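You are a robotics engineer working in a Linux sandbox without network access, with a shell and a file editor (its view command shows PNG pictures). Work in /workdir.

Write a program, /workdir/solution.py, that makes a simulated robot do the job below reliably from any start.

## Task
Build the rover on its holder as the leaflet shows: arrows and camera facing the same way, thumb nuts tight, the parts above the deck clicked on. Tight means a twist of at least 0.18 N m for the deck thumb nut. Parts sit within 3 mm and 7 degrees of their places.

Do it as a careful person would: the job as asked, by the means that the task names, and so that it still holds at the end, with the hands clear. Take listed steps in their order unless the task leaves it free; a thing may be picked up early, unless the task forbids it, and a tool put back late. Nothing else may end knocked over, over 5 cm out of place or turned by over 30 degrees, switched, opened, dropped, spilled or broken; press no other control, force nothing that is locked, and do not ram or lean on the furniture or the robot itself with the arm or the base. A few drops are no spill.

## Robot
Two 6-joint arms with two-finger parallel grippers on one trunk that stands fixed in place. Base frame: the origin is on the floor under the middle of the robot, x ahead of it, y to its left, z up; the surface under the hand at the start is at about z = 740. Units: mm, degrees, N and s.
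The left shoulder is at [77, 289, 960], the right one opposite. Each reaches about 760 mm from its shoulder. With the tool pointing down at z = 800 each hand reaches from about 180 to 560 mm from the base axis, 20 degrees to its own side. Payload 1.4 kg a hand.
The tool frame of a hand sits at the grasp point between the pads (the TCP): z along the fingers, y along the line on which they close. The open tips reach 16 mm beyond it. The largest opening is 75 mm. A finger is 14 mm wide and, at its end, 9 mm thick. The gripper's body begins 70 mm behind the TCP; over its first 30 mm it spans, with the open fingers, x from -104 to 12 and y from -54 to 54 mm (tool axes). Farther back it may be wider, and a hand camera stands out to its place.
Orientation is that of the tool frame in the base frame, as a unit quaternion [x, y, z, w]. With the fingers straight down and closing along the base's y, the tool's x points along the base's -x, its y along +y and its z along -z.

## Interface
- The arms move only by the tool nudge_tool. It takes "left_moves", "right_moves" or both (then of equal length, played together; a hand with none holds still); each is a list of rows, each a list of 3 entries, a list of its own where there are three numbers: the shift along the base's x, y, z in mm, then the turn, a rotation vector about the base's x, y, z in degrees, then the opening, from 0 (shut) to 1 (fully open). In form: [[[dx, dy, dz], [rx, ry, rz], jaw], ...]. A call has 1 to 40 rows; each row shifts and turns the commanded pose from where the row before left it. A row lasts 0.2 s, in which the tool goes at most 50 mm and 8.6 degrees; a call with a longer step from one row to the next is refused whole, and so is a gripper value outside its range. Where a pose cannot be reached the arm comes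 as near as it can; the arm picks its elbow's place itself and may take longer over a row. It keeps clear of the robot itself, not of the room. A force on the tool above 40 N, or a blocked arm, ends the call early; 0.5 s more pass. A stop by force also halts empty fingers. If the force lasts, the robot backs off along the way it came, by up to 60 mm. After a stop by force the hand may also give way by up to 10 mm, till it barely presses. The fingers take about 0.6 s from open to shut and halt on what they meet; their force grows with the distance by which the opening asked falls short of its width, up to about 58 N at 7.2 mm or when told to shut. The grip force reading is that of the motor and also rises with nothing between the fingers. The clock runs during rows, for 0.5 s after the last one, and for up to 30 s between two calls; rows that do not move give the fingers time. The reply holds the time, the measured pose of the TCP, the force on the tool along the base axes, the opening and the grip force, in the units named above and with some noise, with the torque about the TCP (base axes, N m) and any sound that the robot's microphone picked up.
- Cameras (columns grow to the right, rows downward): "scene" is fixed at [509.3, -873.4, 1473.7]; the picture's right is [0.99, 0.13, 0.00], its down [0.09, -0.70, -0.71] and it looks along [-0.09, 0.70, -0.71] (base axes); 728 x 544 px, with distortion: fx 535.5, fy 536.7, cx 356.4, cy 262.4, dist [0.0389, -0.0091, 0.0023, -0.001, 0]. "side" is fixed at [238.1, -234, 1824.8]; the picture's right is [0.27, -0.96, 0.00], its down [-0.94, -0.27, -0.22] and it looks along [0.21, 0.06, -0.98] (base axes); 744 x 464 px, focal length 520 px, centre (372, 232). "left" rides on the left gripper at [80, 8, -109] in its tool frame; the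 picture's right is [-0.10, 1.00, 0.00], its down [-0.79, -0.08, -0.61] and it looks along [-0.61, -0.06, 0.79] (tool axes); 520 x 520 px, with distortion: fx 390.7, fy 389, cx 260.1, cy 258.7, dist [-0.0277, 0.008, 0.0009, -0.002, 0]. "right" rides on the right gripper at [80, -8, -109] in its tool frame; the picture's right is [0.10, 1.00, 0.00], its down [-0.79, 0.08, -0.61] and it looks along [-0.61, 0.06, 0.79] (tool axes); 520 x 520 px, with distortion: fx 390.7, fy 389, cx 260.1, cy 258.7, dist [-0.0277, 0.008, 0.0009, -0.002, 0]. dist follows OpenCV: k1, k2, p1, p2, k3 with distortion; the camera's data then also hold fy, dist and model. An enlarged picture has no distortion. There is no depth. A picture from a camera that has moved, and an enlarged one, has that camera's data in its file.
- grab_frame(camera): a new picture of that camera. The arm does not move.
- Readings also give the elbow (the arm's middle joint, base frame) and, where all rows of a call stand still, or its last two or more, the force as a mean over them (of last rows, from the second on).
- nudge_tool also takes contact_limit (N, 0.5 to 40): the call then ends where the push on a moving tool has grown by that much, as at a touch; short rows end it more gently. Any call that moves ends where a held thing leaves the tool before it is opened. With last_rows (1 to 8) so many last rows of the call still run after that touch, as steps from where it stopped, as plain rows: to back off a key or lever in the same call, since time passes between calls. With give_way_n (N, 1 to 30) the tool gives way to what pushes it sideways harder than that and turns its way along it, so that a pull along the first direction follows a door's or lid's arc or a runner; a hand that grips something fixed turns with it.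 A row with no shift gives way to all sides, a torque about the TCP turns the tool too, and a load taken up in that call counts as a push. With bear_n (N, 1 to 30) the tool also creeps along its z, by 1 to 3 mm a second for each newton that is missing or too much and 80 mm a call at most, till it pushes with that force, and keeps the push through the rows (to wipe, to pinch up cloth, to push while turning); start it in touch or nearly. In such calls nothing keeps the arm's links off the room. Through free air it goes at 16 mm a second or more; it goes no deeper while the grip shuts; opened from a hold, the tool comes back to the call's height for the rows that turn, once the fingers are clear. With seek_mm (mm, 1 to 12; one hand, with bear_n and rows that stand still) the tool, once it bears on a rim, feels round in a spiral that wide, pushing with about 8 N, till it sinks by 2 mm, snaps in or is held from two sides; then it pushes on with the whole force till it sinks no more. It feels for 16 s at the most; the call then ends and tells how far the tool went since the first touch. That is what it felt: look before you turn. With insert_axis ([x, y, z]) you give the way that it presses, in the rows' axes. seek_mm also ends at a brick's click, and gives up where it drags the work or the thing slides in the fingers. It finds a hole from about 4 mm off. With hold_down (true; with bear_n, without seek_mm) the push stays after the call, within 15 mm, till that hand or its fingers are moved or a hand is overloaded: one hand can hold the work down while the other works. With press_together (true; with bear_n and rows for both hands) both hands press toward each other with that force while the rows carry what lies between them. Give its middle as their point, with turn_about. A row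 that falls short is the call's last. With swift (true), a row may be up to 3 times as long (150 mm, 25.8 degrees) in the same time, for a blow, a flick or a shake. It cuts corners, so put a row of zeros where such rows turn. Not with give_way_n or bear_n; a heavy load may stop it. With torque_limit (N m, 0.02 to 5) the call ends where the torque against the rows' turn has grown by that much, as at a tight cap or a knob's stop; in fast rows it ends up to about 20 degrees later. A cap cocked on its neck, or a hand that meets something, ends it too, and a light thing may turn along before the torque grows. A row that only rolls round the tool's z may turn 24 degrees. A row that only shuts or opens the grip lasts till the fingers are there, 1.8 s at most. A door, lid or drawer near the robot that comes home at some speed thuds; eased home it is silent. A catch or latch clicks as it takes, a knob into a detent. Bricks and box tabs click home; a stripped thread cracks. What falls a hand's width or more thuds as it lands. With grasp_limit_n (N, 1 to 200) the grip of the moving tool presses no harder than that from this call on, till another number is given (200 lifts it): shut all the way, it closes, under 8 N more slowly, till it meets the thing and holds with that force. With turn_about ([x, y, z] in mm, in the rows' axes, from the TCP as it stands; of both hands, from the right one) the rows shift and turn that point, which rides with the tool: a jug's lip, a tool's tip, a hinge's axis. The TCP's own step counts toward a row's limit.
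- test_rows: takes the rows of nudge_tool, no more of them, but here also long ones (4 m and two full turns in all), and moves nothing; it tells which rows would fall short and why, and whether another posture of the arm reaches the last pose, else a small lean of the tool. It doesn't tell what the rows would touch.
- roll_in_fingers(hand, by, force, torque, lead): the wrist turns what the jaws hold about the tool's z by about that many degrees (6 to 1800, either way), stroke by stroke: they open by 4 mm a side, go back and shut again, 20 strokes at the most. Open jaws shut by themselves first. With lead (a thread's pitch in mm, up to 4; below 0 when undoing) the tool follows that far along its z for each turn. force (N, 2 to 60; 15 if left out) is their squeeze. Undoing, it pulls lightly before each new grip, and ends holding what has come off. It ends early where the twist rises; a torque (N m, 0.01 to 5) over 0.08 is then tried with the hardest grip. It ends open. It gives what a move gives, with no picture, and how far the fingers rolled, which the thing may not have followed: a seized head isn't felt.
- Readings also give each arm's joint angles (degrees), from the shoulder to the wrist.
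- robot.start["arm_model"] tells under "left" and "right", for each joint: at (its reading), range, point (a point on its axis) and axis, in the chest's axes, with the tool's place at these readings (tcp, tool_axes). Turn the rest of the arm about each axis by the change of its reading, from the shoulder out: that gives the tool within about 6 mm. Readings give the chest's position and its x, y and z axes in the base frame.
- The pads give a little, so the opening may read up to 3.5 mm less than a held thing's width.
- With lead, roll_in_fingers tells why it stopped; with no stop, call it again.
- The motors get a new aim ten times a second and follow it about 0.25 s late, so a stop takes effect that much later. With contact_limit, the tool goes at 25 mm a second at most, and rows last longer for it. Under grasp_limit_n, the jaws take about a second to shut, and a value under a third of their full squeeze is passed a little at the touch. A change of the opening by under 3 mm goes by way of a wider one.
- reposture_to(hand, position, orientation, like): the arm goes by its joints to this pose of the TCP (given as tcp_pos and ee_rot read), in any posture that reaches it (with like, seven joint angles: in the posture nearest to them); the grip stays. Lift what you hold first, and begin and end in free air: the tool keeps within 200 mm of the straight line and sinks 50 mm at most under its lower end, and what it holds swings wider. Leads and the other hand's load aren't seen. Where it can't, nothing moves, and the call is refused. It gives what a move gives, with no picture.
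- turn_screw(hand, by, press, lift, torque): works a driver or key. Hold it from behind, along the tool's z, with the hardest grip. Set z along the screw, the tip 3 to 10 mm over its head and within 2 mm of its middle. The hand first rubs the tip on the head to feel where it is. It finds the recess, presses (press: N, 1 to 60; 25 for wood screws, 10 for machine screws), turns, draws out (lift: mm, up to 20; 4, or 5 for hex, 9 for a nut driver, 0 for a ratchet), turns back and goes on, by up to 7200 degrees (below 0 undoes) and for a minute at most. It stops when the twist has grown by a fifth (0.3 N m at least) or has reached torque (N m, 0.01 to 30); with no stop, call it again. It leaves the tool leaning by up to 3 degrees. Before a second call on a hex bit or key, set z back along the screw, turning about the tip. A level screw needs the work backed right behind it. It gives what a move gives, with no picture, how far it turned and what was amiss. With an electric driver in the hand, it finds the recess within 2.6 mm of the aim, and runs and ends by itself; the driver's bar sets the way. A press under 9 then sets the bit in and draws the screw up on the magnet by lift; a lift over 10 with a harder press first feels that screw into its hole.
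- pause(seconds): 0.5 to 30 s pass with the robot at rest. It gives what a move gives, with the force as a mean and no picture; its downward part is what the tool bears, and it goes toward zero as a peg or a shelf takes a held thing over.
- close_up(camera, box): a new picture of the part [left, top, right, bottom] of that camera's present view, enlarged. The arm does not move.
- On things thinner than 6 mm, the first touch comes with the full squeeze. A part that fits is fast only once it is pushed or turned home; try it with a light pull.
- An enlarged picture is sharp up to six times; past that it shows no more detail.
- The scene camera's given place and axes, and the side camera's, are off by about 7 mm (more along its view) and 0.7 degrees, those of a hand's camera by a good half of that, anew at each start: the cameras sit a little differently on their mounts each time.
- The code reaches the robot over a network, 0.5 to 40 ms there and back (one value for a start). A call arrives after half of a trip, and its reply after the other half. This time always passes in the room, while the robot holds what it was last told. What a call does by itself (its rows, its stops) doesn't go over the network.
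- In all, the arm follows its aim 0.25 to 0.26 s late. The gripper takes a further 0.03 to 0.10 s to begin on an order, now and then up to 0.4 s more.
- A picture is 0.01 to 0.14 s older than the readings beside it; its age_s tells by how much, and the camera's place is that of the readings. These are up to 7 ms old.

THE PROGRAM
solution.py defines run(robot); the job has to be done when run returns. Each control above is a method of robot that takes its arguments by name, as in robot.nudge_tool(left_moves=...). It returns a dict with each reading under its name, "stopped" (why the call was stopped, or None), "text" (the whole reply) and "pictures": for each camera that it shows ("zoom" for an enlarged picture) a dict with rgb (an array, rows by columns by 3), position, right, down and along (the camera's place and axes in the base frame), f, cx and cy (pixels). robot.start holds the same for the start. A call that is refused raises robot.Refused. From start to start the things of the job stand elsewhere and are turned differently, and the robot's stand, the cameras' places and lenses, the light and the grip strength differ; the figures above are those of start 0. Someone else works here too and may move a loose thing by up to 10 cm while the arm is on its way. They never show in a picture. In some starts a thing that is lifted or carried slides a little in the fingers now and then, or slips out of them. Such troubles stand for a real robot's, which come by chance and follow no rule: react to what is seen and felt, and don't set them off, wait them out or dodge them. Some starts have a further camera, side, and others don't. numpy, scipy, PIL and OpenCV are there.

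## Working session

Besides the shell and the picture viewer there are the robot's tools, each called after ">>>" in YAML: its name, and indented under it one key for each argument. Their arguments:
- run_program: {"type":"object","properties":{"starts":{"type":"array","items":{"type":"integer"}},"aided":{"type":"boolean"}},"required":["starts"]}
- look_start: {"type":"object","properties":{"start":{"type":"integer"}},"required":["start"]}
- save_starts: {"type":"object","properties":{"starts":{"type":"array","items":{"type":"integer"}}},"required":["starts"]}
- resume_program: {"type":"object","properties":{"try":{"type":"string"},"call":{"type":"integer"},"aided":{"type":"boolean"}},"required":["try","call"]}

Start 0 reads:
time: 0.0
left_tcp_pos: [318.6, 101.1, 978.4]
left_ee_rot: [0.006, 1.0, 0.001, 0.005]
left_contact_force: [0.2, -0.1, -0.2]
left_wrist_torque: [-0.02, 0.01, 0.0]
left_finger_gap: 74.9
left_grip_force: 0.0
left_joint angles: [33.6, 19.5, 0.0, 81.9, 78.1, 90.4, 32.9]
left_elbow: [152.1, 241.6, 1207.9]
right_tcp_pos: [297.3, -151.8, 976.6]
right_ee_rot: [-0.003, 1.0, 0.005, 0.001]
right_contact_force: [-0.6, -0.5, 1.0]
right_wrist_torque: [0.03, -0.02, 0.02]
right_finger_gap: 75.1
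right_grip_force: 0.0
right_joint angles: [27.5, 9.7, 0.0, 94.8, 75.2, 89.5, 27.2]
right_elbow: [115.8, -269.1, 1217.0]
chest position: [-0.2, 0.0, 960.1]
chest axes: [[1.0, 0.0004, 0.0], [-0.0004, 1.0, 0.0], [0.0, 0.0, 1.0]]
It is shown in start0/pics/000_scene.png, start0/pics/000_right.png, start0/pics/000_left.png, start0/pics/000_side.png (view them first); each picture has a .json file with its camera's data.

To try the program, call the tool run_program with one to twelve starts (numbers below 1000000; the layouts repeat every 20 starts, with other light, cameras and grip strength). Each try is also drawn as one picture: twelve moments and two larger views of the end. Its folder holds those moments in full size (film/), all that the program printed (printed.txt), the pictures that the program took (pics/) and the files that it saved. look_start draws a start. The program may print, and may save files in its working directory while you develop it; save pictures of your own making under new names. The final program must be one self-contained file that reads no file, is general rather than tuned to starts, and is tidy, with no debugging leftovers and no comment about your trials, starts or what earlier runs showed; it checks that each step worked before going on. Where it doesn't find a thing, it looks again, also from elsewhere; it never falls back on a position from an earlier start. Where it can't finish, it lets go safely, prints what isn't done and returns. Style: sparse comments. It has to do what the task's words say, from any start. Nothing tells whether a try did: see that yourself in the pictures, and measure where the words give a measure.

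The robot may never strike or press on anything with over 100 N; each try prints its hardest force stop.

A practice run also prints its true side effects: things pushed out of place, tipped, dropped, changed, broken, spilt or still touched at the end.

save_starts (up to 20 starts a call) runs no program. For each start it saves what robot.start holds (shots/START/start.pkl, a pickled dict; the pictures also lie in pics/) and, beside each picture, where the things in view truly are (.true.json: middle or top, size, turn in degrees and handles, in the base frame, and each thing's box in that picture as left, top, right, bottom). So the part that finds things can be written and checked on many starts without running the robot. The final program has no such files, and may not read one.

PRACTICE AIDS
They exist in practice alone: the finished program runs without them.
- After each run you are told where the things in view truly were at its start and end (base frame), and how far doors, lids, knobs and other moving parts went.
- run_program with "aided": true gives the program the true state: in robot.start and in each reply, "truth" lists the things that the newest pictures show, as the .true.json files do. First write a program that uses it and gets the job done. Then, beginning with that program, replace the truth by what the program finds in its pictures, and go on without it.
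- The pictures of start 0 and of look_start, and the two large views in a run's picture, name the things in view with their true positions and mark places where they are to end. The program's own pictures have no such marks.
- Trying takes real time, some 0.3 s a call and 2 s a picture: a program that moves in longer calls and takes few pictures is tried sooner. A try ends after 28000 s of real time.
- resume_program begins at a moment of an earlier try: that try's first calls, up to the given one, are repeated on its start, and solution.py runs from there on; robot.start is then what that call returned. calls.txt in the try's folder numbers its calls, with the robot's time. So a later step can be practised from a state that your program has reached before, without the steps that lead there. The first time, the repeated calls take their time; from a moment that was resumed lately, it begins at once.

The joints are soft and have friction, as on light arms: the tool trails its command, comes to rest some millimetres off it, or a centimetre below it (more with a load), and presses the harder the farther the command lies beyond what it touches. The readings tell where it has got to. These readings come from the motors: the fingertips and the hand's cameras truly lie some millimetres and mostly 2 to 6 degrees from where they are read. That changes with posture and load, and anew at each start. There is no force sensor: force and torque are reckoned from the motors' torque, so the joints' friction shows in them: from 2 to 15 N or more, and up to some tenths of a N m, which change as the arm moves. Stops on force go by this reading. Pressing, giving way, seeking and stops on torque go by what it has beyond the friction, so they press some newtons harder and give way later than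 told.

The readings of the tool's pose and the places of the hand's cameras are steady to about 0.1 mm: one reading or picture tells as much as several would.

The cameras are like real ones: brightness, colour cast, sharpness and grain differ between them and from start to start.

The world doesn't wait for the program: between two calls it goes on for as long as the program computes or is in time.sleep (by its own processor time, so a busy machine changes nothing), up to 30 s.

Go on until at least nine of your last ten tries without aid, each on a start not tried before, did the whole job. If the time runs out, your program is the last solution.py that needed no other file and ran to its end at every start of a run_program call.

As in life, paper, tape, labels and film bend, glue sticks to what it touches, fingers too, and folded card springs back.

```bash
cd /workdir; ls -laR . | head -50; nproc; free -g; python3 -V
```

```text
.:
total 16
drwxr-xr-x  4 agent agent 4096 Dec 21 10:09 .
drwxr-xr-x 22 root  root  4096 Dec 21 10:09 ..
drwxr-xr-x  2 agent agent 4096 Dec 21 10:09 pics
drwxr-xr-x  3 agent agent 4096 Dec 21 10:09 start0

./pics:
total 8
drwxr-xr-x 2 agent agent 4096 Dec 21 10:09 .
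drwxr-xr-x 4 agent agent 4096 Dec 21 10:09 ..

./start0:
total 12
drwxr-xr-x 3 agent agent 4096 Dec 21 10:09 .
drwxr-xr-x 4 agent agent 4096 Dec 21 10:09 ..
drwxr-xr-x 2 agent agent 4096 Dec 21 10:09 pics

./start0/pics:
total 1588
drwxr-xr-x 2 agent agent   4096 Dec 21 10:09 .
drwxr-xr-x 3 agent agent   4096 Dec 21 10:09 ..
-rw-r--r-- 1 agent agent    274 Jan  1  1970 000_left.json
-rw-r--r-- 1 agent agent 325381 Jan  1  1970 000_left.png
-rw-r--r-- 1 agent agent    272 Jan  1  1970 000_right.json
-rw-r--r-- 1 agent agent 332095 Jan  1  1970 000_right.png
-rw-r--r-- 1 agent agent    274 Jan  1  1970 000_scene.json
-rw-r--r-- 1 agent agent 492638 Jan  1  1970 000_scene.png
-rw-r--r-- 1 agent agent    195 Jan  1  1970 000_side.json
-rw-r--r-- 1 agent agent 441659 Jan  1  1970 000_side.png
2
               total        used        free      shared  buff/cache   available
Mem:               3           0           3           0           0           3
Swap:              0           0           0
Python 3.13.15
```

View /workdir/start0/pics/000_scene.png

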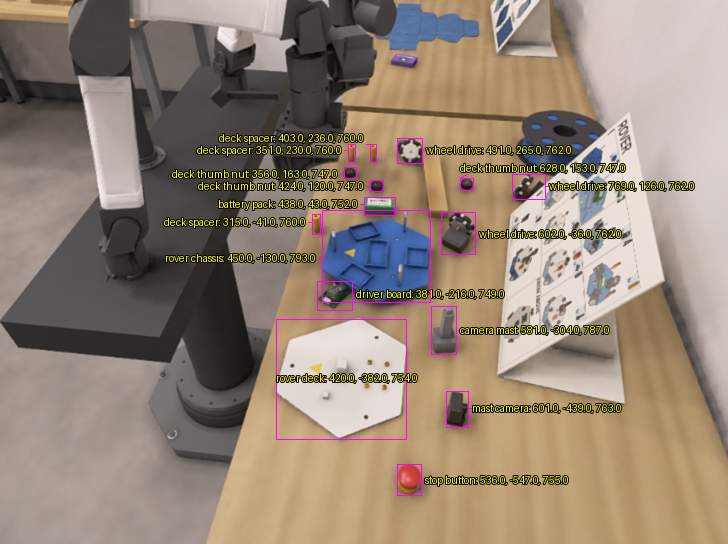

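View /workdir/start0/pics/000_right.png

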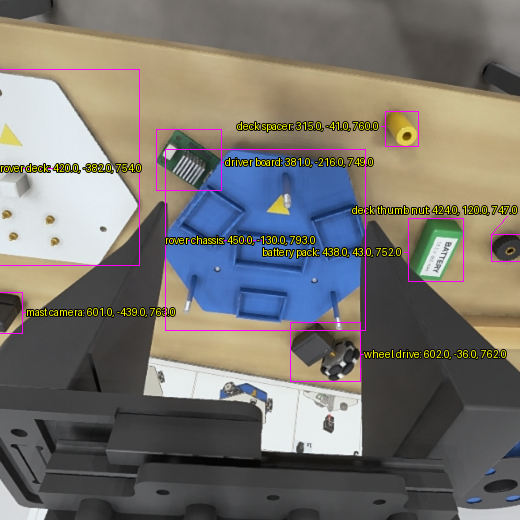

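View /workdir/start0/pics/000_left.png

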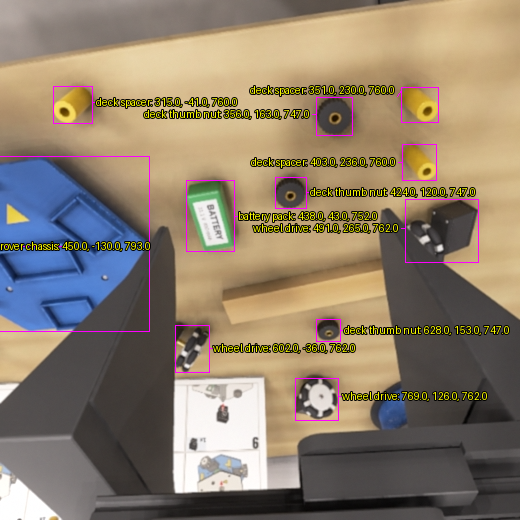

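View /workdir/start0/pics/000_side.png

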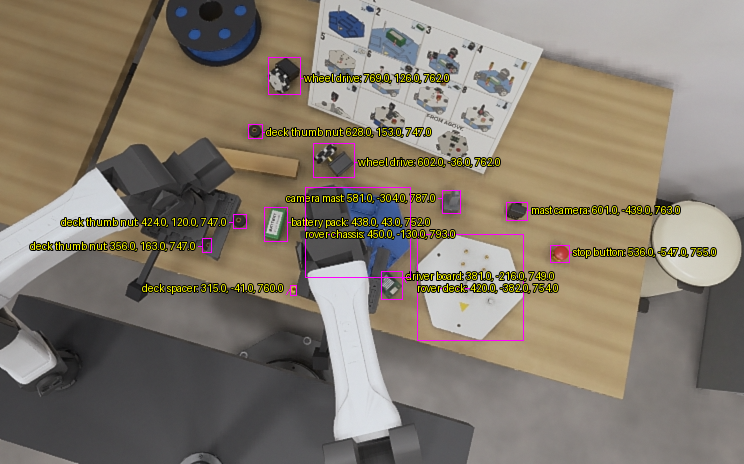

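>>> save_starts:
  starts: [0,1,2,3,4,5,6,7,8,9,10,11,12,13,14,15,16,17,18,19]

```text
shots/0: start.pkl, pics/000_scene.true.json, pics/000_right.true.json, pics/000_left.true.json, pics/000_side.true.json
shots/1: start.pkl, pics/000_scene.true.json, pics/000_right.true.json, pics/000_left.true.json, pics/000_side.true.json
shots/2: start.pkl, pics/000_scene.true.json, pics/000_right.true.json, pics/000_left.true.json, pics/000_side.true.json
shots/3: start.pkl, pics/000_scene.true.json, pics/000_right.true.json, pics/000_left.true.json, pics/000_side.true.json
shots/4: start.pkl, pics/000_scene.true.json, pics/000_right.true.json, pics/000_left.true.json, pics/000_side.true.json
shots/5: start.pkl, pics/000_scene.true.json, pics/000_right.true.json, pics/000_left.true.json, pics/000_side.true.json
shots/6: start.pkl, pics/000_scene.true.json, pics/000_right.true.json, pics/000_left.true.json, pics/000_side.true.json
shots/7: start.pkl, pics/000_scene.true.json, pics/000_right.true.json, pics/000_left.true.json, pics/000_side.true.json
shots/8: start.pkl, pics/000_scene.true.json, pics/000_right.true.json, pics/000_left.true.json, pics/000_side.true.json
shots/9: start.pkl, pics/000_scene.true.json, pics/000_right.true.json, pics/000_left.true.json, pics/000_side.true.json
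shots/10: start.pkl, pics/000_scene.true.json, pics/000_right.true.json, pics/000_left.true.json, pics/000_side.true.json
shots/11: start.pkl, pics/000_scene.true.json, pics/000_right.true.json, pics/000_left.true.json, pics/000_side.true.json
shots/12: start.pkl, pics/000_scene.true.json, pics/000_right.true.json, pics/000_left.true.json, pics/000_side.true.json
shots/13: start.pkl, pics/000_scene.true.json, pics/000_right.true.json, pics/000_left.true.json, pics/000_side.true.json
shots/14: start.pkl, pics/000_scene.true.json, pics/000_right.true.json, pics/000_left.true.json, pics/000_side.true.json
shots/15: start.pkl, pics/000_scene.true.json, pics/000_right.true.json, pics/000_left.true.json, pics/000_side.true.json
shots/16: start.pkl, pics/000_scene.true.json, pics/000_right.true.json, pics/000_left.true.json, pics/000_side.true.json
shots/17: start.pkl, pics/000_scene.true.json, pics/000_right.true.json, pics/000_left.true.json, pics/000_side.true.json
shots/18: start.pkl, pics/000_scene.true.json, pics/000_right.true.json, pics/000_left.true.json, pics/000_side.true.json
shots/19: start.pkl, pics/000_scene.true.json, pics/000_right.true.json, pics/000_left.true.json, pics/000_side.true.json
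```

```bash
cd /workdir; cat start0/pics/*.json; pip list 2>/dev/null; which gcc g++ cc
```

```text
{"position": [236.8, 109.3, 1087.4], "right": [0.1083, 0.9941, 0.0029], "down": [0.7794, -0.0867, 0.6205], "along": [0.6171, -0.0649, -0.7842], "f": 390.7, "cx": 260.1, "cy": 258.7, "fy": 389.0, "dist": [-0.0277, 0.008, 0.0009, -0.002, 0], "model": "radial", "age_s": 0.027}{"position": [216.8, -161.2, 1085.3], "right": [-0.1034, 0.9946, 0.0107], "down": [0.7851, 0.075, 0.6149], "along": [0.6107, 0.072, -0.7886], "f": 390.7, "cx": 260.1, "cy": 258.7, "fy": 389.0, "dist": [-0.0277, 0.008, 0.0009, -0.002, 0], "model": "radial", "age_s": 0.043}{"position": [509.3, -873.4, 1473.7], "right": [0.9919, 0.1273, 0.0], "down": [0.0899, -0.7004, -0.7081], "along": [-0.0901, 0.7023, -0.7062], "f": 535.5, "cx": 356.4, "cy": 262.4, "fy": 536.7, "dist": [0.0389, -0.0091, 0.0023, -0.001, 0], "model": "radial", "age_s": 0.102}{"position": [238.1, -234.0, 1824.8], "right": [0.2727, -0.9621, 0.0], "down": [-0.9384, -0.266, -0.2204], "along": [0.212, 0.0601, -0.9754], "f": 520.4, "cx": 372.0, "cy": 232.0, "age_s": 0.112}which: no gcc in (/usr/local/sbin:/usr/local/bin:/usr/sbin:/usr/bin:/sbin:/bin)
which: no g++ in (/usr/local/sbin:/usr/local/bin:/usr/sbin:/usr/bin:/sbin:/bin)
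which: no cc in (/usr/local/sbin:/usr/local/bin:/usr/sbin:/usr/bin:/sbin:/bin)
```

```bash
cd /workdir; ls -la shots/0 shots/0/pics; cat shots/0/pics/000_scene.true.json; echo; python3 -c "
import pickle
d=pickle.load(open('shots/0/start.pkl','rb'))
for k,v in d.items():
    if k=='pictures':
        for c,p in v.items():
            print(c,{a:(b if a!='rgb' else b.shape) for a,b in p.items()})
    else: print(k,repr(v))
import numpy,scipy,cv2,PIL
print(numpy.__version__,scipy.__version__,cv2.__version__,PIL.__version__)
"; python3 -c "import matplotlib" ; python3 -c "import sklearn"; python3 -c "import torch"; ls /usr/local/lib/python3.13/site-packages
```

```text
shots/0:
total 3776
drwxr-xr-x  3 agent agent    4096 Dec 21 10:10 .
drwxr-xr-x 22 agent agent    4096 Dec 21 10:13 ..
drwxr-xr-x  2 agent agent    4096 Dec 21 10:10 pics
-rw-r--r--  1 agent agent 3851531 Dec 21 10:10 start.pkl

shots/0/pics:
total 1592
drwxr-xr-x 2 agent agent   4096 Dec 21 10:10 .
drwxr-xr-x 3 agent agent   4096 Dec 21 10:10 ..
-rw-r--r-- 1 agent agent    274 Jan  1  1970 000_left.json
-rw-r--r-- 1 agent agent 320577 Jan  1  1970 000_left.png
-rw-r--r-- 1 agent agent   2620 Jan  1  1970 000_left.true.json
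-rw-r--r-- 1 agent agent    272 Jan  1  1970 000_right.json
-rw-r--r-- 1 agent agent 335442 Jan  1  1970 000_right.png
-rw-r--r-- 1 agent agent   2535 Jan  1  1970 000_right.true.json
-rw-r--r-- 1 agent agent    274 Jan  1  1970 000_scene.json
-rw-r--r-- 1 agent agent 486388 Jan  1  1970 000_scene.png
-rw-r--r-- 1 agent agent   2771 Jan  1  1970 000_scene.true.json
-rw-r--r-- 1 agent agent    195 Jan  1  1970 000_side.json
-rw-r--r-- 1 agent agent 440939 Jan  1  1970 000_side.png
-rw-r--r-- 1 agent agent   2682 Jan  1  1970 000_side.true.json
{"time_s": 0.0, "things": [{"name": "wheel drive", "centre": [602.0, -36.0, 762.0], "size": [66.0, 62.0, 56.0], "yaw": 57.0, "tilt": 19, "foot_top_z": [725.0, 799.0], "box": [441, 212, 475, 254]}, {"name": "wheel drive", "centre": [769.0, 126.0, 762.0], "size": [66.0, 62.0, 56.0], "yaw": 153.0, "tilt": 19, "foot_top_z": [725.0, 799.0], "box": [512, 174, 545, 199]}, {"name": "wheel drive", "centre": [491.0, 265.0, 762.0], "size": [66.0, 62.0, 56.0], "yaw": -90.0, "tilt": 19, "foot_top_z": [725.0, 799.0], "box": [397, 138, 422, 163]}, {"name": "battery pack", "centre": [438.0, 43.0, 752.0], "size": [66.0, 32.0, 24.0], "yaw": 3.0, "tilt": 0, "foot_top_z": [740.0, 764.0], "box": [364, 197, 395, 215]}, {"name": "deck spacer", "centre": [351.0, 230.0, 760.0], "size": [16.0, 16.0, 40.0], "yaw": -176.0, "tilt": 0, "foot_top_z": [740.0, 780.0], "box": [348, 144, 355, 162]}, {"name": "deck spacer", "centre": [403.0, 236.0, 760.0], "size": [16.0, 16.0, 40.0], "yaw": -6.0, "tilt": 0, "foot_top_z": [740.0, 780.0], "box": [370, 144, 376, 162]}, {"name": "deck spacer", "centre": [315.0, -41.0, 760.0], "size": [16.0, 16.0, 40.0], "yaw": -93.0, "tilt": 0, "foot_top_z": [740.0, 780.0], "box": [312, 214, 320, 234]}, {"name": "rover deck", "centre": [420.0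, -382.0, 754.0], "size": [229.0, 198.0, 27.0], "yaw": -90.0, "tilt": 0, "foot_top_z": [740.0, 767.0], "box": [276, 319, 406, 439]}, {"name": "deck thumb nut", "centre": [424.0, 120.0, 747.0], "size": [28.0, 28.0, 15.0], "yaw": -153.0, "tilt": 0, "foot_top_z": [740.0, 755.0], "box": [370, 180, 383, 191]}, {"name": "deck thumb nut", "centre": [628.0, 153.0, 747.0], "size": [28.0, 28.0, 15.0], "yaw": -157.0, "tilt": 0, "foot_top_z": [740.0, 755.0], "box": [460, 178, 473, 190]}, {"name": "deck thumb nut", "centre": [356.0, 163.0, 747.0], "size": [28.0, 28.0, 15.0], "yaw": 174.0, "tilt": 0, "foot_top_z": [740.0, 755.0], "box": [344, 167, 356, 178]}, {"name": "driver board", "centre": [381.0, -216.0, 749.0], "size": [56.0, 40.0, 18.0], "yaw": -120.0, "tilt": 0, "foot_top_z": [740.0, 758.0], "box": [317, 281, 352, 310]}, {"name": "camera mast", "centre": [581.0, -304.0, 787.0], "size": [34.0, 34.0, 95.0], "yaw": 101.0, "tilt": 0, "foot_top_z": [740.0, 835.0], "box": [431, 306, 456, 354]}, {"name": "mast camera", "centre": [601.0, -439.0, 763.0], "size": [34.0, 27.0, 46.0], "yaw": 86.0, "tilt": 0, "foot_top_z": [740.0, 786.0], "box": [446, 391, 468, 427]}, {"name": "stop button", "centre": [536.0, -547.0, 755.0], "size": [31.0, 31.0, 31.0], "yaw": -112.0, "tilt": 0, "foot_top_z": [740.0, 771.0], "box": [397, 464, 421, 495]}, {"name": "rover chassis", "centre": [450.0, -130.0, 793.0], "size": [229.0, 198.0, 59.0], "yaw": -90.0, "tilt": 0, "foot_top_z": [764.0, 823.0], "box": [322, 210, 430, 302]}]}
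stopped None
text 'time: 0.0\nleft_tcp_pos: [318.6, 101.1, 978.4]\nleft_ee_rot: [0.006, 1.0, 0.001, 0.005]\nleft_contact_force: [0.2, -0.1, -0.2]\nleft_wrist_torque: [-0.02, 0.01, 0.0]\nleft_finger_gap: 74.9\nleft_grip_force: 0.0\nleft_joint angles: [33.6, 19.5, 0.0, 81.9, 78.1, 90.4, 32.9]\nleft_elbow: [152.1, 241.6, 1207.9]\nright_tcp_pos: [297.3, -151.8, 976.6]\nright_ee_rot: [-0.003, 1.0, 0.005, 0.001]\nright_contact_force: [-0.6, -0.5, 1.0]\nright_wrist_torque: [0.03, -0.02, 0.02]\nright_finger_gap: 75.1\nright_grip_force: 0.0\nright_joint angles: [27.5, 9.7, 0.0, 94.8, 75.2, 89.5, 27.2]\nright_elbow: [115.8, -269.1, 1217.0]\nchest position: [-0.2, 0.0, 960.1]\nchest axes: [[1.0, 0.0004, 0.0], [-0.0004, 1.0, 0.0], [0.0, 0.0, 1.0]]'
time 0.0
left_tcp_pos [318.6, 101.1, 978.4]
left_ee_rot [0.006, 1.0, 0.001, 0.005]
left_contact_force [0.2, -0.1, -0.2]
left_wrist_torque [-0.02, 0.01, 0.0]
left_finger_gap 74.9
left_grip_force 0.0
left_joint angles [33.6, 19.5, 0.0, 81.9, 78.1, 90.4, 32.9]
left_elbow [152.1, 241.6, 1207.9]
right_tcp_pos [297.3, -151.8, 976.6]
right_ee_rot [-0.003, 1.0, 0.005, 0.001]
right_contact_force [-0.6, -0.5, 1.0]
right_wrist_torque [0.03, -0.02, 0.02]
right_finger_gap 75.1
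right_grip_force 0.0
right_joint angles [27.5, 9.7, 0.0, 94.8, 75.2, 89.5, 27.2]
right_elbow [115.8, -269.1, 1217.0]
chest position [-0.2, 0.0, 960.1]
chest axes [[1.0, 0.0004, 0.0], [-0.0004, 1.0, 0.0], [0.0, 0.0, 1.0]]
scene {'position': array([ 509.3, -873.4, 1473.7]), 'right': array([0.9919, 0.1273, 0.    ]), 'down': array([ 0.0899, -0.7004, -0.7081]), 'along': array([-0.0901,  0.7023, -0.7062]), 'f': 535.5, 'cx': 356.4, 'cy': 262.4, 'fy': 536.7, 'dist': array([ 0.0389, -0.0091,  0.0023, -0.001 ,  0.    ]), 'model': 'radial', 'age_s': 0.102, 'rgb': (544, 728, 3)}
right {'position': array([ 216.8, -161.2, 1085.3]), 'right': array([-0.1034,  0.9946,  0.0107]), 'down': array([0.7851, 0.075 , 0.6149]), 'along': array([ 0.6107,  0.072 , -0.7886]), 'f': 390.7, 'cx': 260.1, 'cy': 258.7, 'fy': 389.0, 'dist': array([-0.0277,  0.008 ,  0.0009, -0.002 ,  0.    ]), 'model': 'radial', 'age_s': 0.043, 'rgb': (520, 520, 3)}
left {'position': array([ 236.8,  109.3, 1087.4]), 'right': array([0.1083, 0.9941, 0.0029]), 'down': array([ 0.7794, -0.0867,  0.6205]), 'along': array([ 0.6171, -0.0649, -0.7842]), 'f': 390.7, 'cx': 260.1, 'cy': 258.7, 'fy': 389.0, 'dist': array([-0.0277,  0.008 ,  0.0009, -0.002 ,  0.    ]), 'model': 'radial', 'age_s': 0.027, 'rgb': (520, 520, 3)}
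side {'position': array([ 238.1, -234. , 1824.8]), 'right': array([ 0.2727, -0.9621,  0.    ]), 'down': array([-0.9384, -0.266 , -0.2204]), 'along': array([ 0.212 ,  0.0601, -0.9754]), 'f': 520.4, 'cx': 372.0, 'cy': 232.0, 'age_s': 0.112, 'rgb': (464, 744, 3)}
arm_model {'left': {'at': [33.59, 19.54, 0.0, 81.89, 78.13, 90.38, 32.9], 'range': [[-148.0, 173.0], [-88.0, 118.0], [0.0, 0.0], [2.0, 175.0], [-88.0, 88.0], [2.0, 178.0], [-118.0, 118.0]], 'point': [[60.0, 300.0, -40.9], [76.6, 288.9, 0.0], [76.6, 288.9, 0.0], [150.2, 240.1, 248.8], [360.2, 100.6, 259.0], [393.6, 78.5, 185.3], [361.0, 100.4, 149.7]], 'axis': [[0.0, 0.0, -1.0], [0.5533, 0.833, 0.0], [0.0, 0.0, 0.0], [0.5533, 0.833, 0.0], [0.5533, 0.833, 0.0], [0.833, -0.5532, 0.0077], [-0.01, -0.0012, 1.0]], 'slides': [False, False, False, False, False, False, False], 'tcp': [318.3, 101.1, 18.3], 'tool_axes': [[-0.9999, 0.012, -0.01], [0.012, 0.9999, 0.0013], [0.01, 0.0012, -1.0]]}, 'right': {'at': [27.52, 9.66, 0.0, 94.82, 75.16, 89.51, 27.24], 'range': [[-148.0, 173.0], [-88.0, 118.0], [0.0, 0.0], [2.0, 175.0], [-88.0, 88.0], [2.0, 178.0], [-118.0, 118.0]], 'point': [[60.0, -300.0, -40.9], [77.7, -290.7, 0.0], [77.7, -290.7, 0.0], [117.0, -270.3, 260.3], [340.7, -153.7, 257.1], [376.2, -135.3, 183.3], [341.2, -153.2, 147.8]], 'axis': [[0.0, 0.0, 1.0], [-0.4621, 0.8869, 0.0], [0.0, 0.0, 0.0], [-0.4621, 0.8869, 0.0], [-0.4621, 0.8869, 0.0], [-0.8868, -0.462, -0.0062], [0.0015, 0.0105, -0.9999]], 'slides': [False, False, False, False, False, False, False], 'tcp': [297.4, -152.0, 16.7], 'tool_axes': [[-1.0, -0.0049, -0.0015], [-0.0049, 0.9999, 0.0105], [0.0015, 0.0105, -0.9999]]}}
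2.3.5 1.16.1 4.12.0 12.3.0Traceback (most recent call last):
  File "<string>", line 1, in <module>
    import matplotlib
ModuleNotFoundError: No module named 'matplotlib'
Traceback (most recent call last):
  File "<string>", line 1, in <module>
    import sklearn
ModuleNotFoundError: No module named 'sklearn'
Traceback (most recent call last):
  File "<string>", line 1, in <module>
    import torch
ModuleNotFoundError: No module named 'torch'
```

```bash
cd /workdir; mkdir -p v tools; cat > tools/mont.py <<'E'
import sys
from PIL import Image, ImageDraw
def mont(files,out,cols,scale=1.0,labels=None):
    ims=[Image.open(f).convert('RGB') if isinstance(f,str) else Image.fromarray(f) for f in files]
    ims=[i.resize((int(i.width*scale),int(i.height*scale)),Image.LANCZOS) for i in ims]
    w=max(i.width for i in ims);h=max(i.height for i in ims)
    rows=(len(ims)+cols-1)//cols
    M=Image.new('RGB',(w*cols,h*rows))
    d=ImageDraw.Draw(M)
    for k,i in enumerate(ims):
        M.paste(i,(k%cols*w,k//cols*h))
        t=labels[k] if labels else (files[k][-28:] if isinstance(files[k],str) else str(k))
        d.text((k%cols*w+3,k//cols*h+3),t,fill=(255,0,255))
    M.save(out)
if __name__=='__main__':
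    mont(sys.argv[4:],sys.argv[1],int(sys.argv[2]),float(sys.argv[3]))
E
python3 tools/mont.py v/a.png 3 0.9 shots/{1,2,3,4,5,6,7,8,9}/pics/000_scene.png
python3 tools/mont.py v/b.png 3 0.9 shots/{10,11,12,13,14,15,16,17,18}/pics/000_scene.png
python3 - <<'E'
import json,glob
for s in range(20):
    T={}
    for f in glob.glob(f'shots/{s}/pics/*.true.json'):
        for t in json.load(open(f))['things']:
            T[(t['name'],tuple(t['centre']))]=t
    print('start',s,len(T))
    if s<6:
        for k in sorted(T): 
            t=T[k];print('   ',t['name'],t['centre'],t['size'],t['yaw'],t['tilt'],t['foot_top_z'],{a:b for a,b in t.items() if a not in('name','centre','size','yaw','tilt','foot_top_z','box')})
E
```

```text
start 0 16
    battery pack [438.0, 43.0, 752.0] [66.0, 32.0, 24.0] 3.0 0 [740.0, 764.0] {}
    camera mast [581.0, -304.0, 787.0] [34.0, 34.0, 95.0] 101.0 0 [740.0, 835.0] {}
    deck spacer [315.0, -41.0, 760.0] [16.0, 16.0, 40.0] -93.0 0 [740.0, 780.0] {}
    deck spacer [351.0, 230.0, 760.0] [16.0, 16.0, 40.0] -176.0 0 [740.0, 780.0] {}
    deck spacer [403.0, 236.0, 760.0] [16.0, 16.0, 40.0] -6.0 0 [740.0, 780.0] {}
    deck thumb nut [356.0, 163.0, 747.0] [28.0, 28.0, 15.0] 174.0 0 [740.0, 755.0] {}
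    deck thumb nut [424.0, 120.0, 747.0] [28.0, 28.0, 15.0] -153.0 0 [740.0, 755.0] {}
    deck thumb nut [628.0, 153.0, 747.0] [28.0, 28.0, 15.0] -157.0 0 [740.0, 755.0] {}
    driver board [381.0, -216.0, 749.0] [56.0, 40.0, 18.0] -120.0 0 [740.0, 758.0] {}
    mast camera [601.0, -439.0, 763.0] [34.0, 27.0, 46.0] 86.0 0 [740.0, 786.0] {}
    rover chassis [450.0, -130.0, 793.0] [229.0, 198.0, 59.0] -90.0 0 [764.0, 823.0] {}
    rover deck [420.0, -382.0, 754.0] [229.0, 198.0, 27.0] -90.0 0 [740.0, 767.0] {}
    stop button [536.0, -547.0, 755.0] [31.0, 31.0, 31.0] -112.0 0 [740.0, 771.0] {}
    wheel drive [491.0, 265.0, 762.0] [66.0, 62.0, 56.0] -90.0 19 [725.0, 799.0] {}
    wheel drive [602.0, -36.0, 762.0] [66.0, 62.0, 56.0] 57.0 19 [725.0, 799.0] {}
    wheel drive [769.0, 126.0, 762.0] [66.0, 62.0, 56.0] 153.0 19 [725.0, 799.0] {}
start 1 16
    battery pack [402.0, 150.0, 752.0] [66.0, 32.0, 24.0] -96.0 0 [740.0, 764.0] {}
    camera mast [605.0, -375.0, 787.0] [34.0, 34.0, 95.0] -7.0 0 [740.0, 835.0] {}
    deck spacer [321.0, -143.0, 760.0] [16.0, 16.0, 40.0] 103.0 0 [740.0, 780.0] {}
    deck spacer [381.0, 301.0, 760.0] [16.0, 16.0, 40.0] 57.0 0 [740.0, 780.0] {}
    deck spacer [456.0, 93.0, 760.0] [16.0, 16.0, 40.0] -100.0 0 [740.0, 780.0] {}
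    deck thumb nut [339.0, 24.0, 747.0] [28.0, 28.0, 15.0] -2.0 0 [740.0, 755.0] {}
    deck thumb nut [512.0, 20.0, 747.0] [28.0, 28.0, 15.0] -69.0 0 [740.0, 755.0] {}
    deck thumb nut [697.0, -167.0, 747.0] [28.0, 28.0, 15.0] -17.0 0 [740.0, 755.0] {}
    driver board [614.0, -277.0, 749.0] [56.0, 40.0, 18.0] 63.0 0 [740.0, 758.0] {}
    mast camera [726.0, -422.0, 763.0] [34.0, 27.0, 46.0] -168.0 0 [740.0, 786.0] {}
    rover chassis [450.0, -130.0, 793.0] [229.0, 198.0, 59.0] -90.0 0 [764.0, 823.0] {}
    rover deck [425.0, -425.0, 754.0] [229.0, 198.0, 27.0] -84.0 0 [740.0, 767.0] {}
    stop button [532.0, -590.0, 755.0] [31.0, 31.0, 31.0] 27.0 0 [740.0, 771.0] {}
    wheel drive [471.0, 313.0, 762.0] [66.0, 62.0, 56.0] 142.0 19 [725.0, 799.0] {}
    wheel drive [505.0, 175.0, 762.0] [66.0, 62.0, 56.0] -18.0 19 [725.0, 799.0] {}
    wheel drive [625.0, 325.0, 762.0] [66.0, 62.0, 56.0] 27.0 19 [725.0, 799.0] {}
start 2 16
    battery pack [415.0, 70.0, 752.0] [66.0, 32.0, 24.0] -79.0 0 [740.0, 764.0] {}
    camera mast [727.0, -415.0, 787.0] [34.0, 34.0, 95.0] -103.0 0 [740.0, 835.0] {}
    deck spacer [413.0, 224.0, 760.0] [16.0, 16.0, 40.0] 170.0 0 [740.0, 780.0] {}
    deck spacer [429.0, 315.0, 760.0] [16.0, 16.0, 40.0] -57.0 0 [740.0, 780.0] {}
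    deck spacer [515.0, 325.0, 760.0] [16.0, 16.0, 40.0] 53.0 0 [740.0, 780.0] {}
    deck thumb nut [349.0, 43.0, 747.0] [28.0, 28.0, 15.0] 104.0 0 [740.0, 755.0] {}
    deck thumb nut [360.0, -21.0, 747.0] [28.0, 28.0, 15.0] -150.0 0 [740.0, 755.0] {}
    deck thumb nut [510.0, 18.0, 747.0] [28.0, 28.0, 15.0] 11.0 0 [740.0, 755.0] {}
    driver board [600.0, -33.0, 749.0] [56.0, 40.0, 18.0] -153.0 0 [740.0, 758.0] {}
    mast camera [658.0, -315.0, 763.0] [34.0, 27.0, 46.0] 120.0 0 [740.0, 786.0] {}
    rover chassis [450.0, -130.0, 793.0] [229.0, 198.0, 59.0] -90.0 0 [764.0, 823.0] {}
    rover deck [433.0, -439.0, 754.0] [229.0, 198.0, 27.0] -21.0 0 [740.0, 767.0] {}
    stop button [648.0, -427.0, 755.0] [31.0, 31.0, 31.0] -54.0 0 [740.0, 771.0] {}
    wheel drive [512.0, 142.0, 762.0] [66.0, 62.0, 56.0] 122.0 19 [725.0, 799.0] {}
    wheel drive [528.0, 253.0, 762.0] [66.0, 62.0, 56.0] 96.0 19 [725.0, 799.0] {}
    wheel drive [671.0, 217.0, 762.0] [66.0, 62.0, 56.0] 17.0 19 [725.0, 799.0] {}
start 3 16
    battery pack [311.0, -84.0, 752.0] [66.0, 32.0, 24.0] -180.0 0 [740.0, 764.0] {}
    camera mast [541.0, -556.0, 787.0] [34.0, 34.0, 95.0] 178.0 0 [740.0, 835.0] {}
    deck spacer [275.0, -10.0, 760.0] [16.0, 16.0, 40.0] 62.0 0 [740.0, 780.0] {}
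    deck spacer [356.0, 36.0, 760.0] [16.0, 16.0, 40.0] 67.0 0 [740.0, 780.0] {}
    deck spacer [690.0, 64.0, 760.0] [16.0, 16.0, 40.0] 51.0 0 [740.0, 780.0] {}
    deck thumb nut [277.0, 151.0, 747.0] [28.0, 28.0, 15.0] 131.0 0 [740.0, 755.0] {}
    deck thumb nut [346.0, 127.0, 747.0] [28.0, 28.0, 15.0] -115.0 0 [740.0, 755.0] {}
    deck thumb nut [522.0, 266.0, 747.0] [28.0, 28.0, 15.0] 4.0 0 [740.0, 755.0] {}
    driver board [567.0, -363.0, 749.0] [56.0, 40.0, 18.0] -127.0 0 [740.0, 758.0] {}
    mast camera [486.0, -717.0, 763.0] [34.0, 27.0, 46.0] 138.0 0 [740.0, 786.0] {}
    rover deck [386.0, -483.0, 754.0] [229.0, 198.0, 27.0] -87.0 0 [740.0, 767.0] {}
    servo driver box [394.0, 690.0, 748.0] [72.0, 50.0, 16.0] -15.0 0 [740.0, 756.0] {}
    stop button [735.0, -569.0, 755.0] [31.0, 31.0, 31.0] -7.0 0 [740.0, 771.0] {}
    wheel drive [478.0, 14.0, 762.0] [66.0, 62.0, 56.0] -6.0 19 [725.0, 799.0] {}
    wheel drive [545.0, 186.0, 766.0] [66.0, 62.0, 56.0] 142.0 31 [726.0, 806.0] {}
    wheel drive [589.0, -274.0, 762.0] [66.0, 62.0, 56.0] 166.0 19 [725.0, 799.0] {}
start 4 16
    battery pack [668.0, 164.0, 752.0] [66.0, 32.0, 24.0] -123.0 0 [740.0, 764.0] {}
    camera mast [426.0, -447.0, 787.0] [34.0, 34.0, 95.0] -69.0 0 [740.0, 835.0] {}
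    deck spacer [440.0, 199.0, 760.0] [16.0, 16.0, 40.0] 72.0 0 [740.0, 780.0] {}
    deck spacer [594.0, 85.0, 760.0] [16.0, 16.0, 40.0] -161.0 0 [740.0, 780.0] {}
    deck spacer [704.0, 219.0, 760.0] [16.0, 16.0, 40.0] 9.0 0 [740.0, 780.0] {}
    deck thumb nut [365.0, 147.0, 747.0] [28.0, 28.0, 15.0] 98.0 0 [740.0, 755.0] {}
    deck thumb nut [630.0, 215.0, 747.0] [28.0, 28.0, 15.0] -68.0 0 [740.0, 755.0] {}
    deck thumb nut [702.0, 300.0, 747.0] [28.0, 28.0, 15.0] 41.0 0 [740.0, 755.0] {}
    driver board [215.0, -429.0, 749.0] [56.0, 40.0, 18.0] -104.0 0 [740.0, 758.0] {}
    mast camera [337.0, -385.0, 763.0] [34.0, 27.0, 46.0] -55.0 0 [740.0, 786.0] {}
    rover chassis [438.0, 14.0, 793.0] [229.0, 198.0, 59.0] -135.0 0 [764.0, 823.0] {}
    rover deck [258.0, -172.0, 754.0] [229.0, 198.0, 27.0] -135.0 0 [740.0, 767.0] {}
    stop button [436.0, -225.0, 755.0] [31.0, 31.0, 31.0] -57.0 0 [740.0, 771.0] {}
    wheel drive [532.0, -119.0, 762.0] [66.0, 62.0, 56.0] -58.0 19 [725.0, 799.0] {}
    wheel drive [538.0, 275.0, 762.0] [66.0, 62.0, 56.0] -37.0 19 [725.0, 799.0] {}
    wheel drive [714.0, 57.0, 772.0] [66.0, 62.0, 56.0] 137.0 0 [744.0, 800.0] {}
start 5 16
    battery pack [562.0, 338.0, 752.0] [66.0, 32.0, 24.0] 17.0 0 [740.0, 764.0] {}
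    camera mast [613.0, -410.0, 787.0] [34.0, 34.0, 95.0] 1.0 0 [740.0, 835.0] {}
    deck spacer [325.0, -131.0, 760.0] [16.0, 16.0, 40.0] 73.0 0 [740.0, 780.0] {}
    deck spacer [432.0, 220.0, 760.0] [16.0, 16.0, 40.0] -177.0 0 [740.0, 780.0] {}
    deck spacer [533.0, 98.0, 760.0] [16.0, 16.0, 40.0] -173.0 0 [740.0, 780.0] {}
    deck thumb nut [329.0, 109.0, 747.0] [28.0, 28.0, 15.0] 103.0 0 [740.0, 755.0] {}
    deck thumb nut [380.0, 158.0, 747.0] [28.0, 28.0, 15.0] -91.0 0 [740.0, 755.0] {}
    deck thumb nut [423.0, 362.0, 747.0] [28.0, 28.0, 15.0] 104.0 0 [740.0, 755.0] {}
    driver board [601.0, -251.0, 749.0] [56.0, 40.0, 18.0] 72.0 0 [740.0, 758.0] {}
    mast camera [565.0, -443.0, 763.0] [34.0, 27.0, 46.0] 85.0 0 [740.0, 786.0] {}
    rover chassis [450.0, -130.0, 793.0] [229.0, 198.0, 59.0] -90.0 0 [764.0, 823.0] {}
    rover deck [389.0, -399.0, 754.0] [229.0, 198.0, 27.0] 13.0 0 [740.0, 767.0] {}
    stop button [516.0, -557.0, 755.0] [31.0, 31.0, 31.0] 165.0 0 [740.0, 771.0] {}
    wheel drive [509.0, 196.0, 762.0] [66.0, 62.0, 56.0] -112.0 19 [725.0, 799.0] {}
    wheel drive [656.0, -51.0, 762.0] [66.0, 62.0, 56.0] -17.0 19 [725.0, 799.0] {}
    wheel drive [664.0, 162.0, 771.0] [66.0, 62.0, 56.0] 36.0 6 [739.0, 803.0] {}
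start 6 16
start 7 16
start 8 16
start 9 16
start 10 16
start 11 16
start 12 16
start 13 16
start 14 16
start 15 16
start 16 15
start 17 16
start 18 16
start 19 16
```

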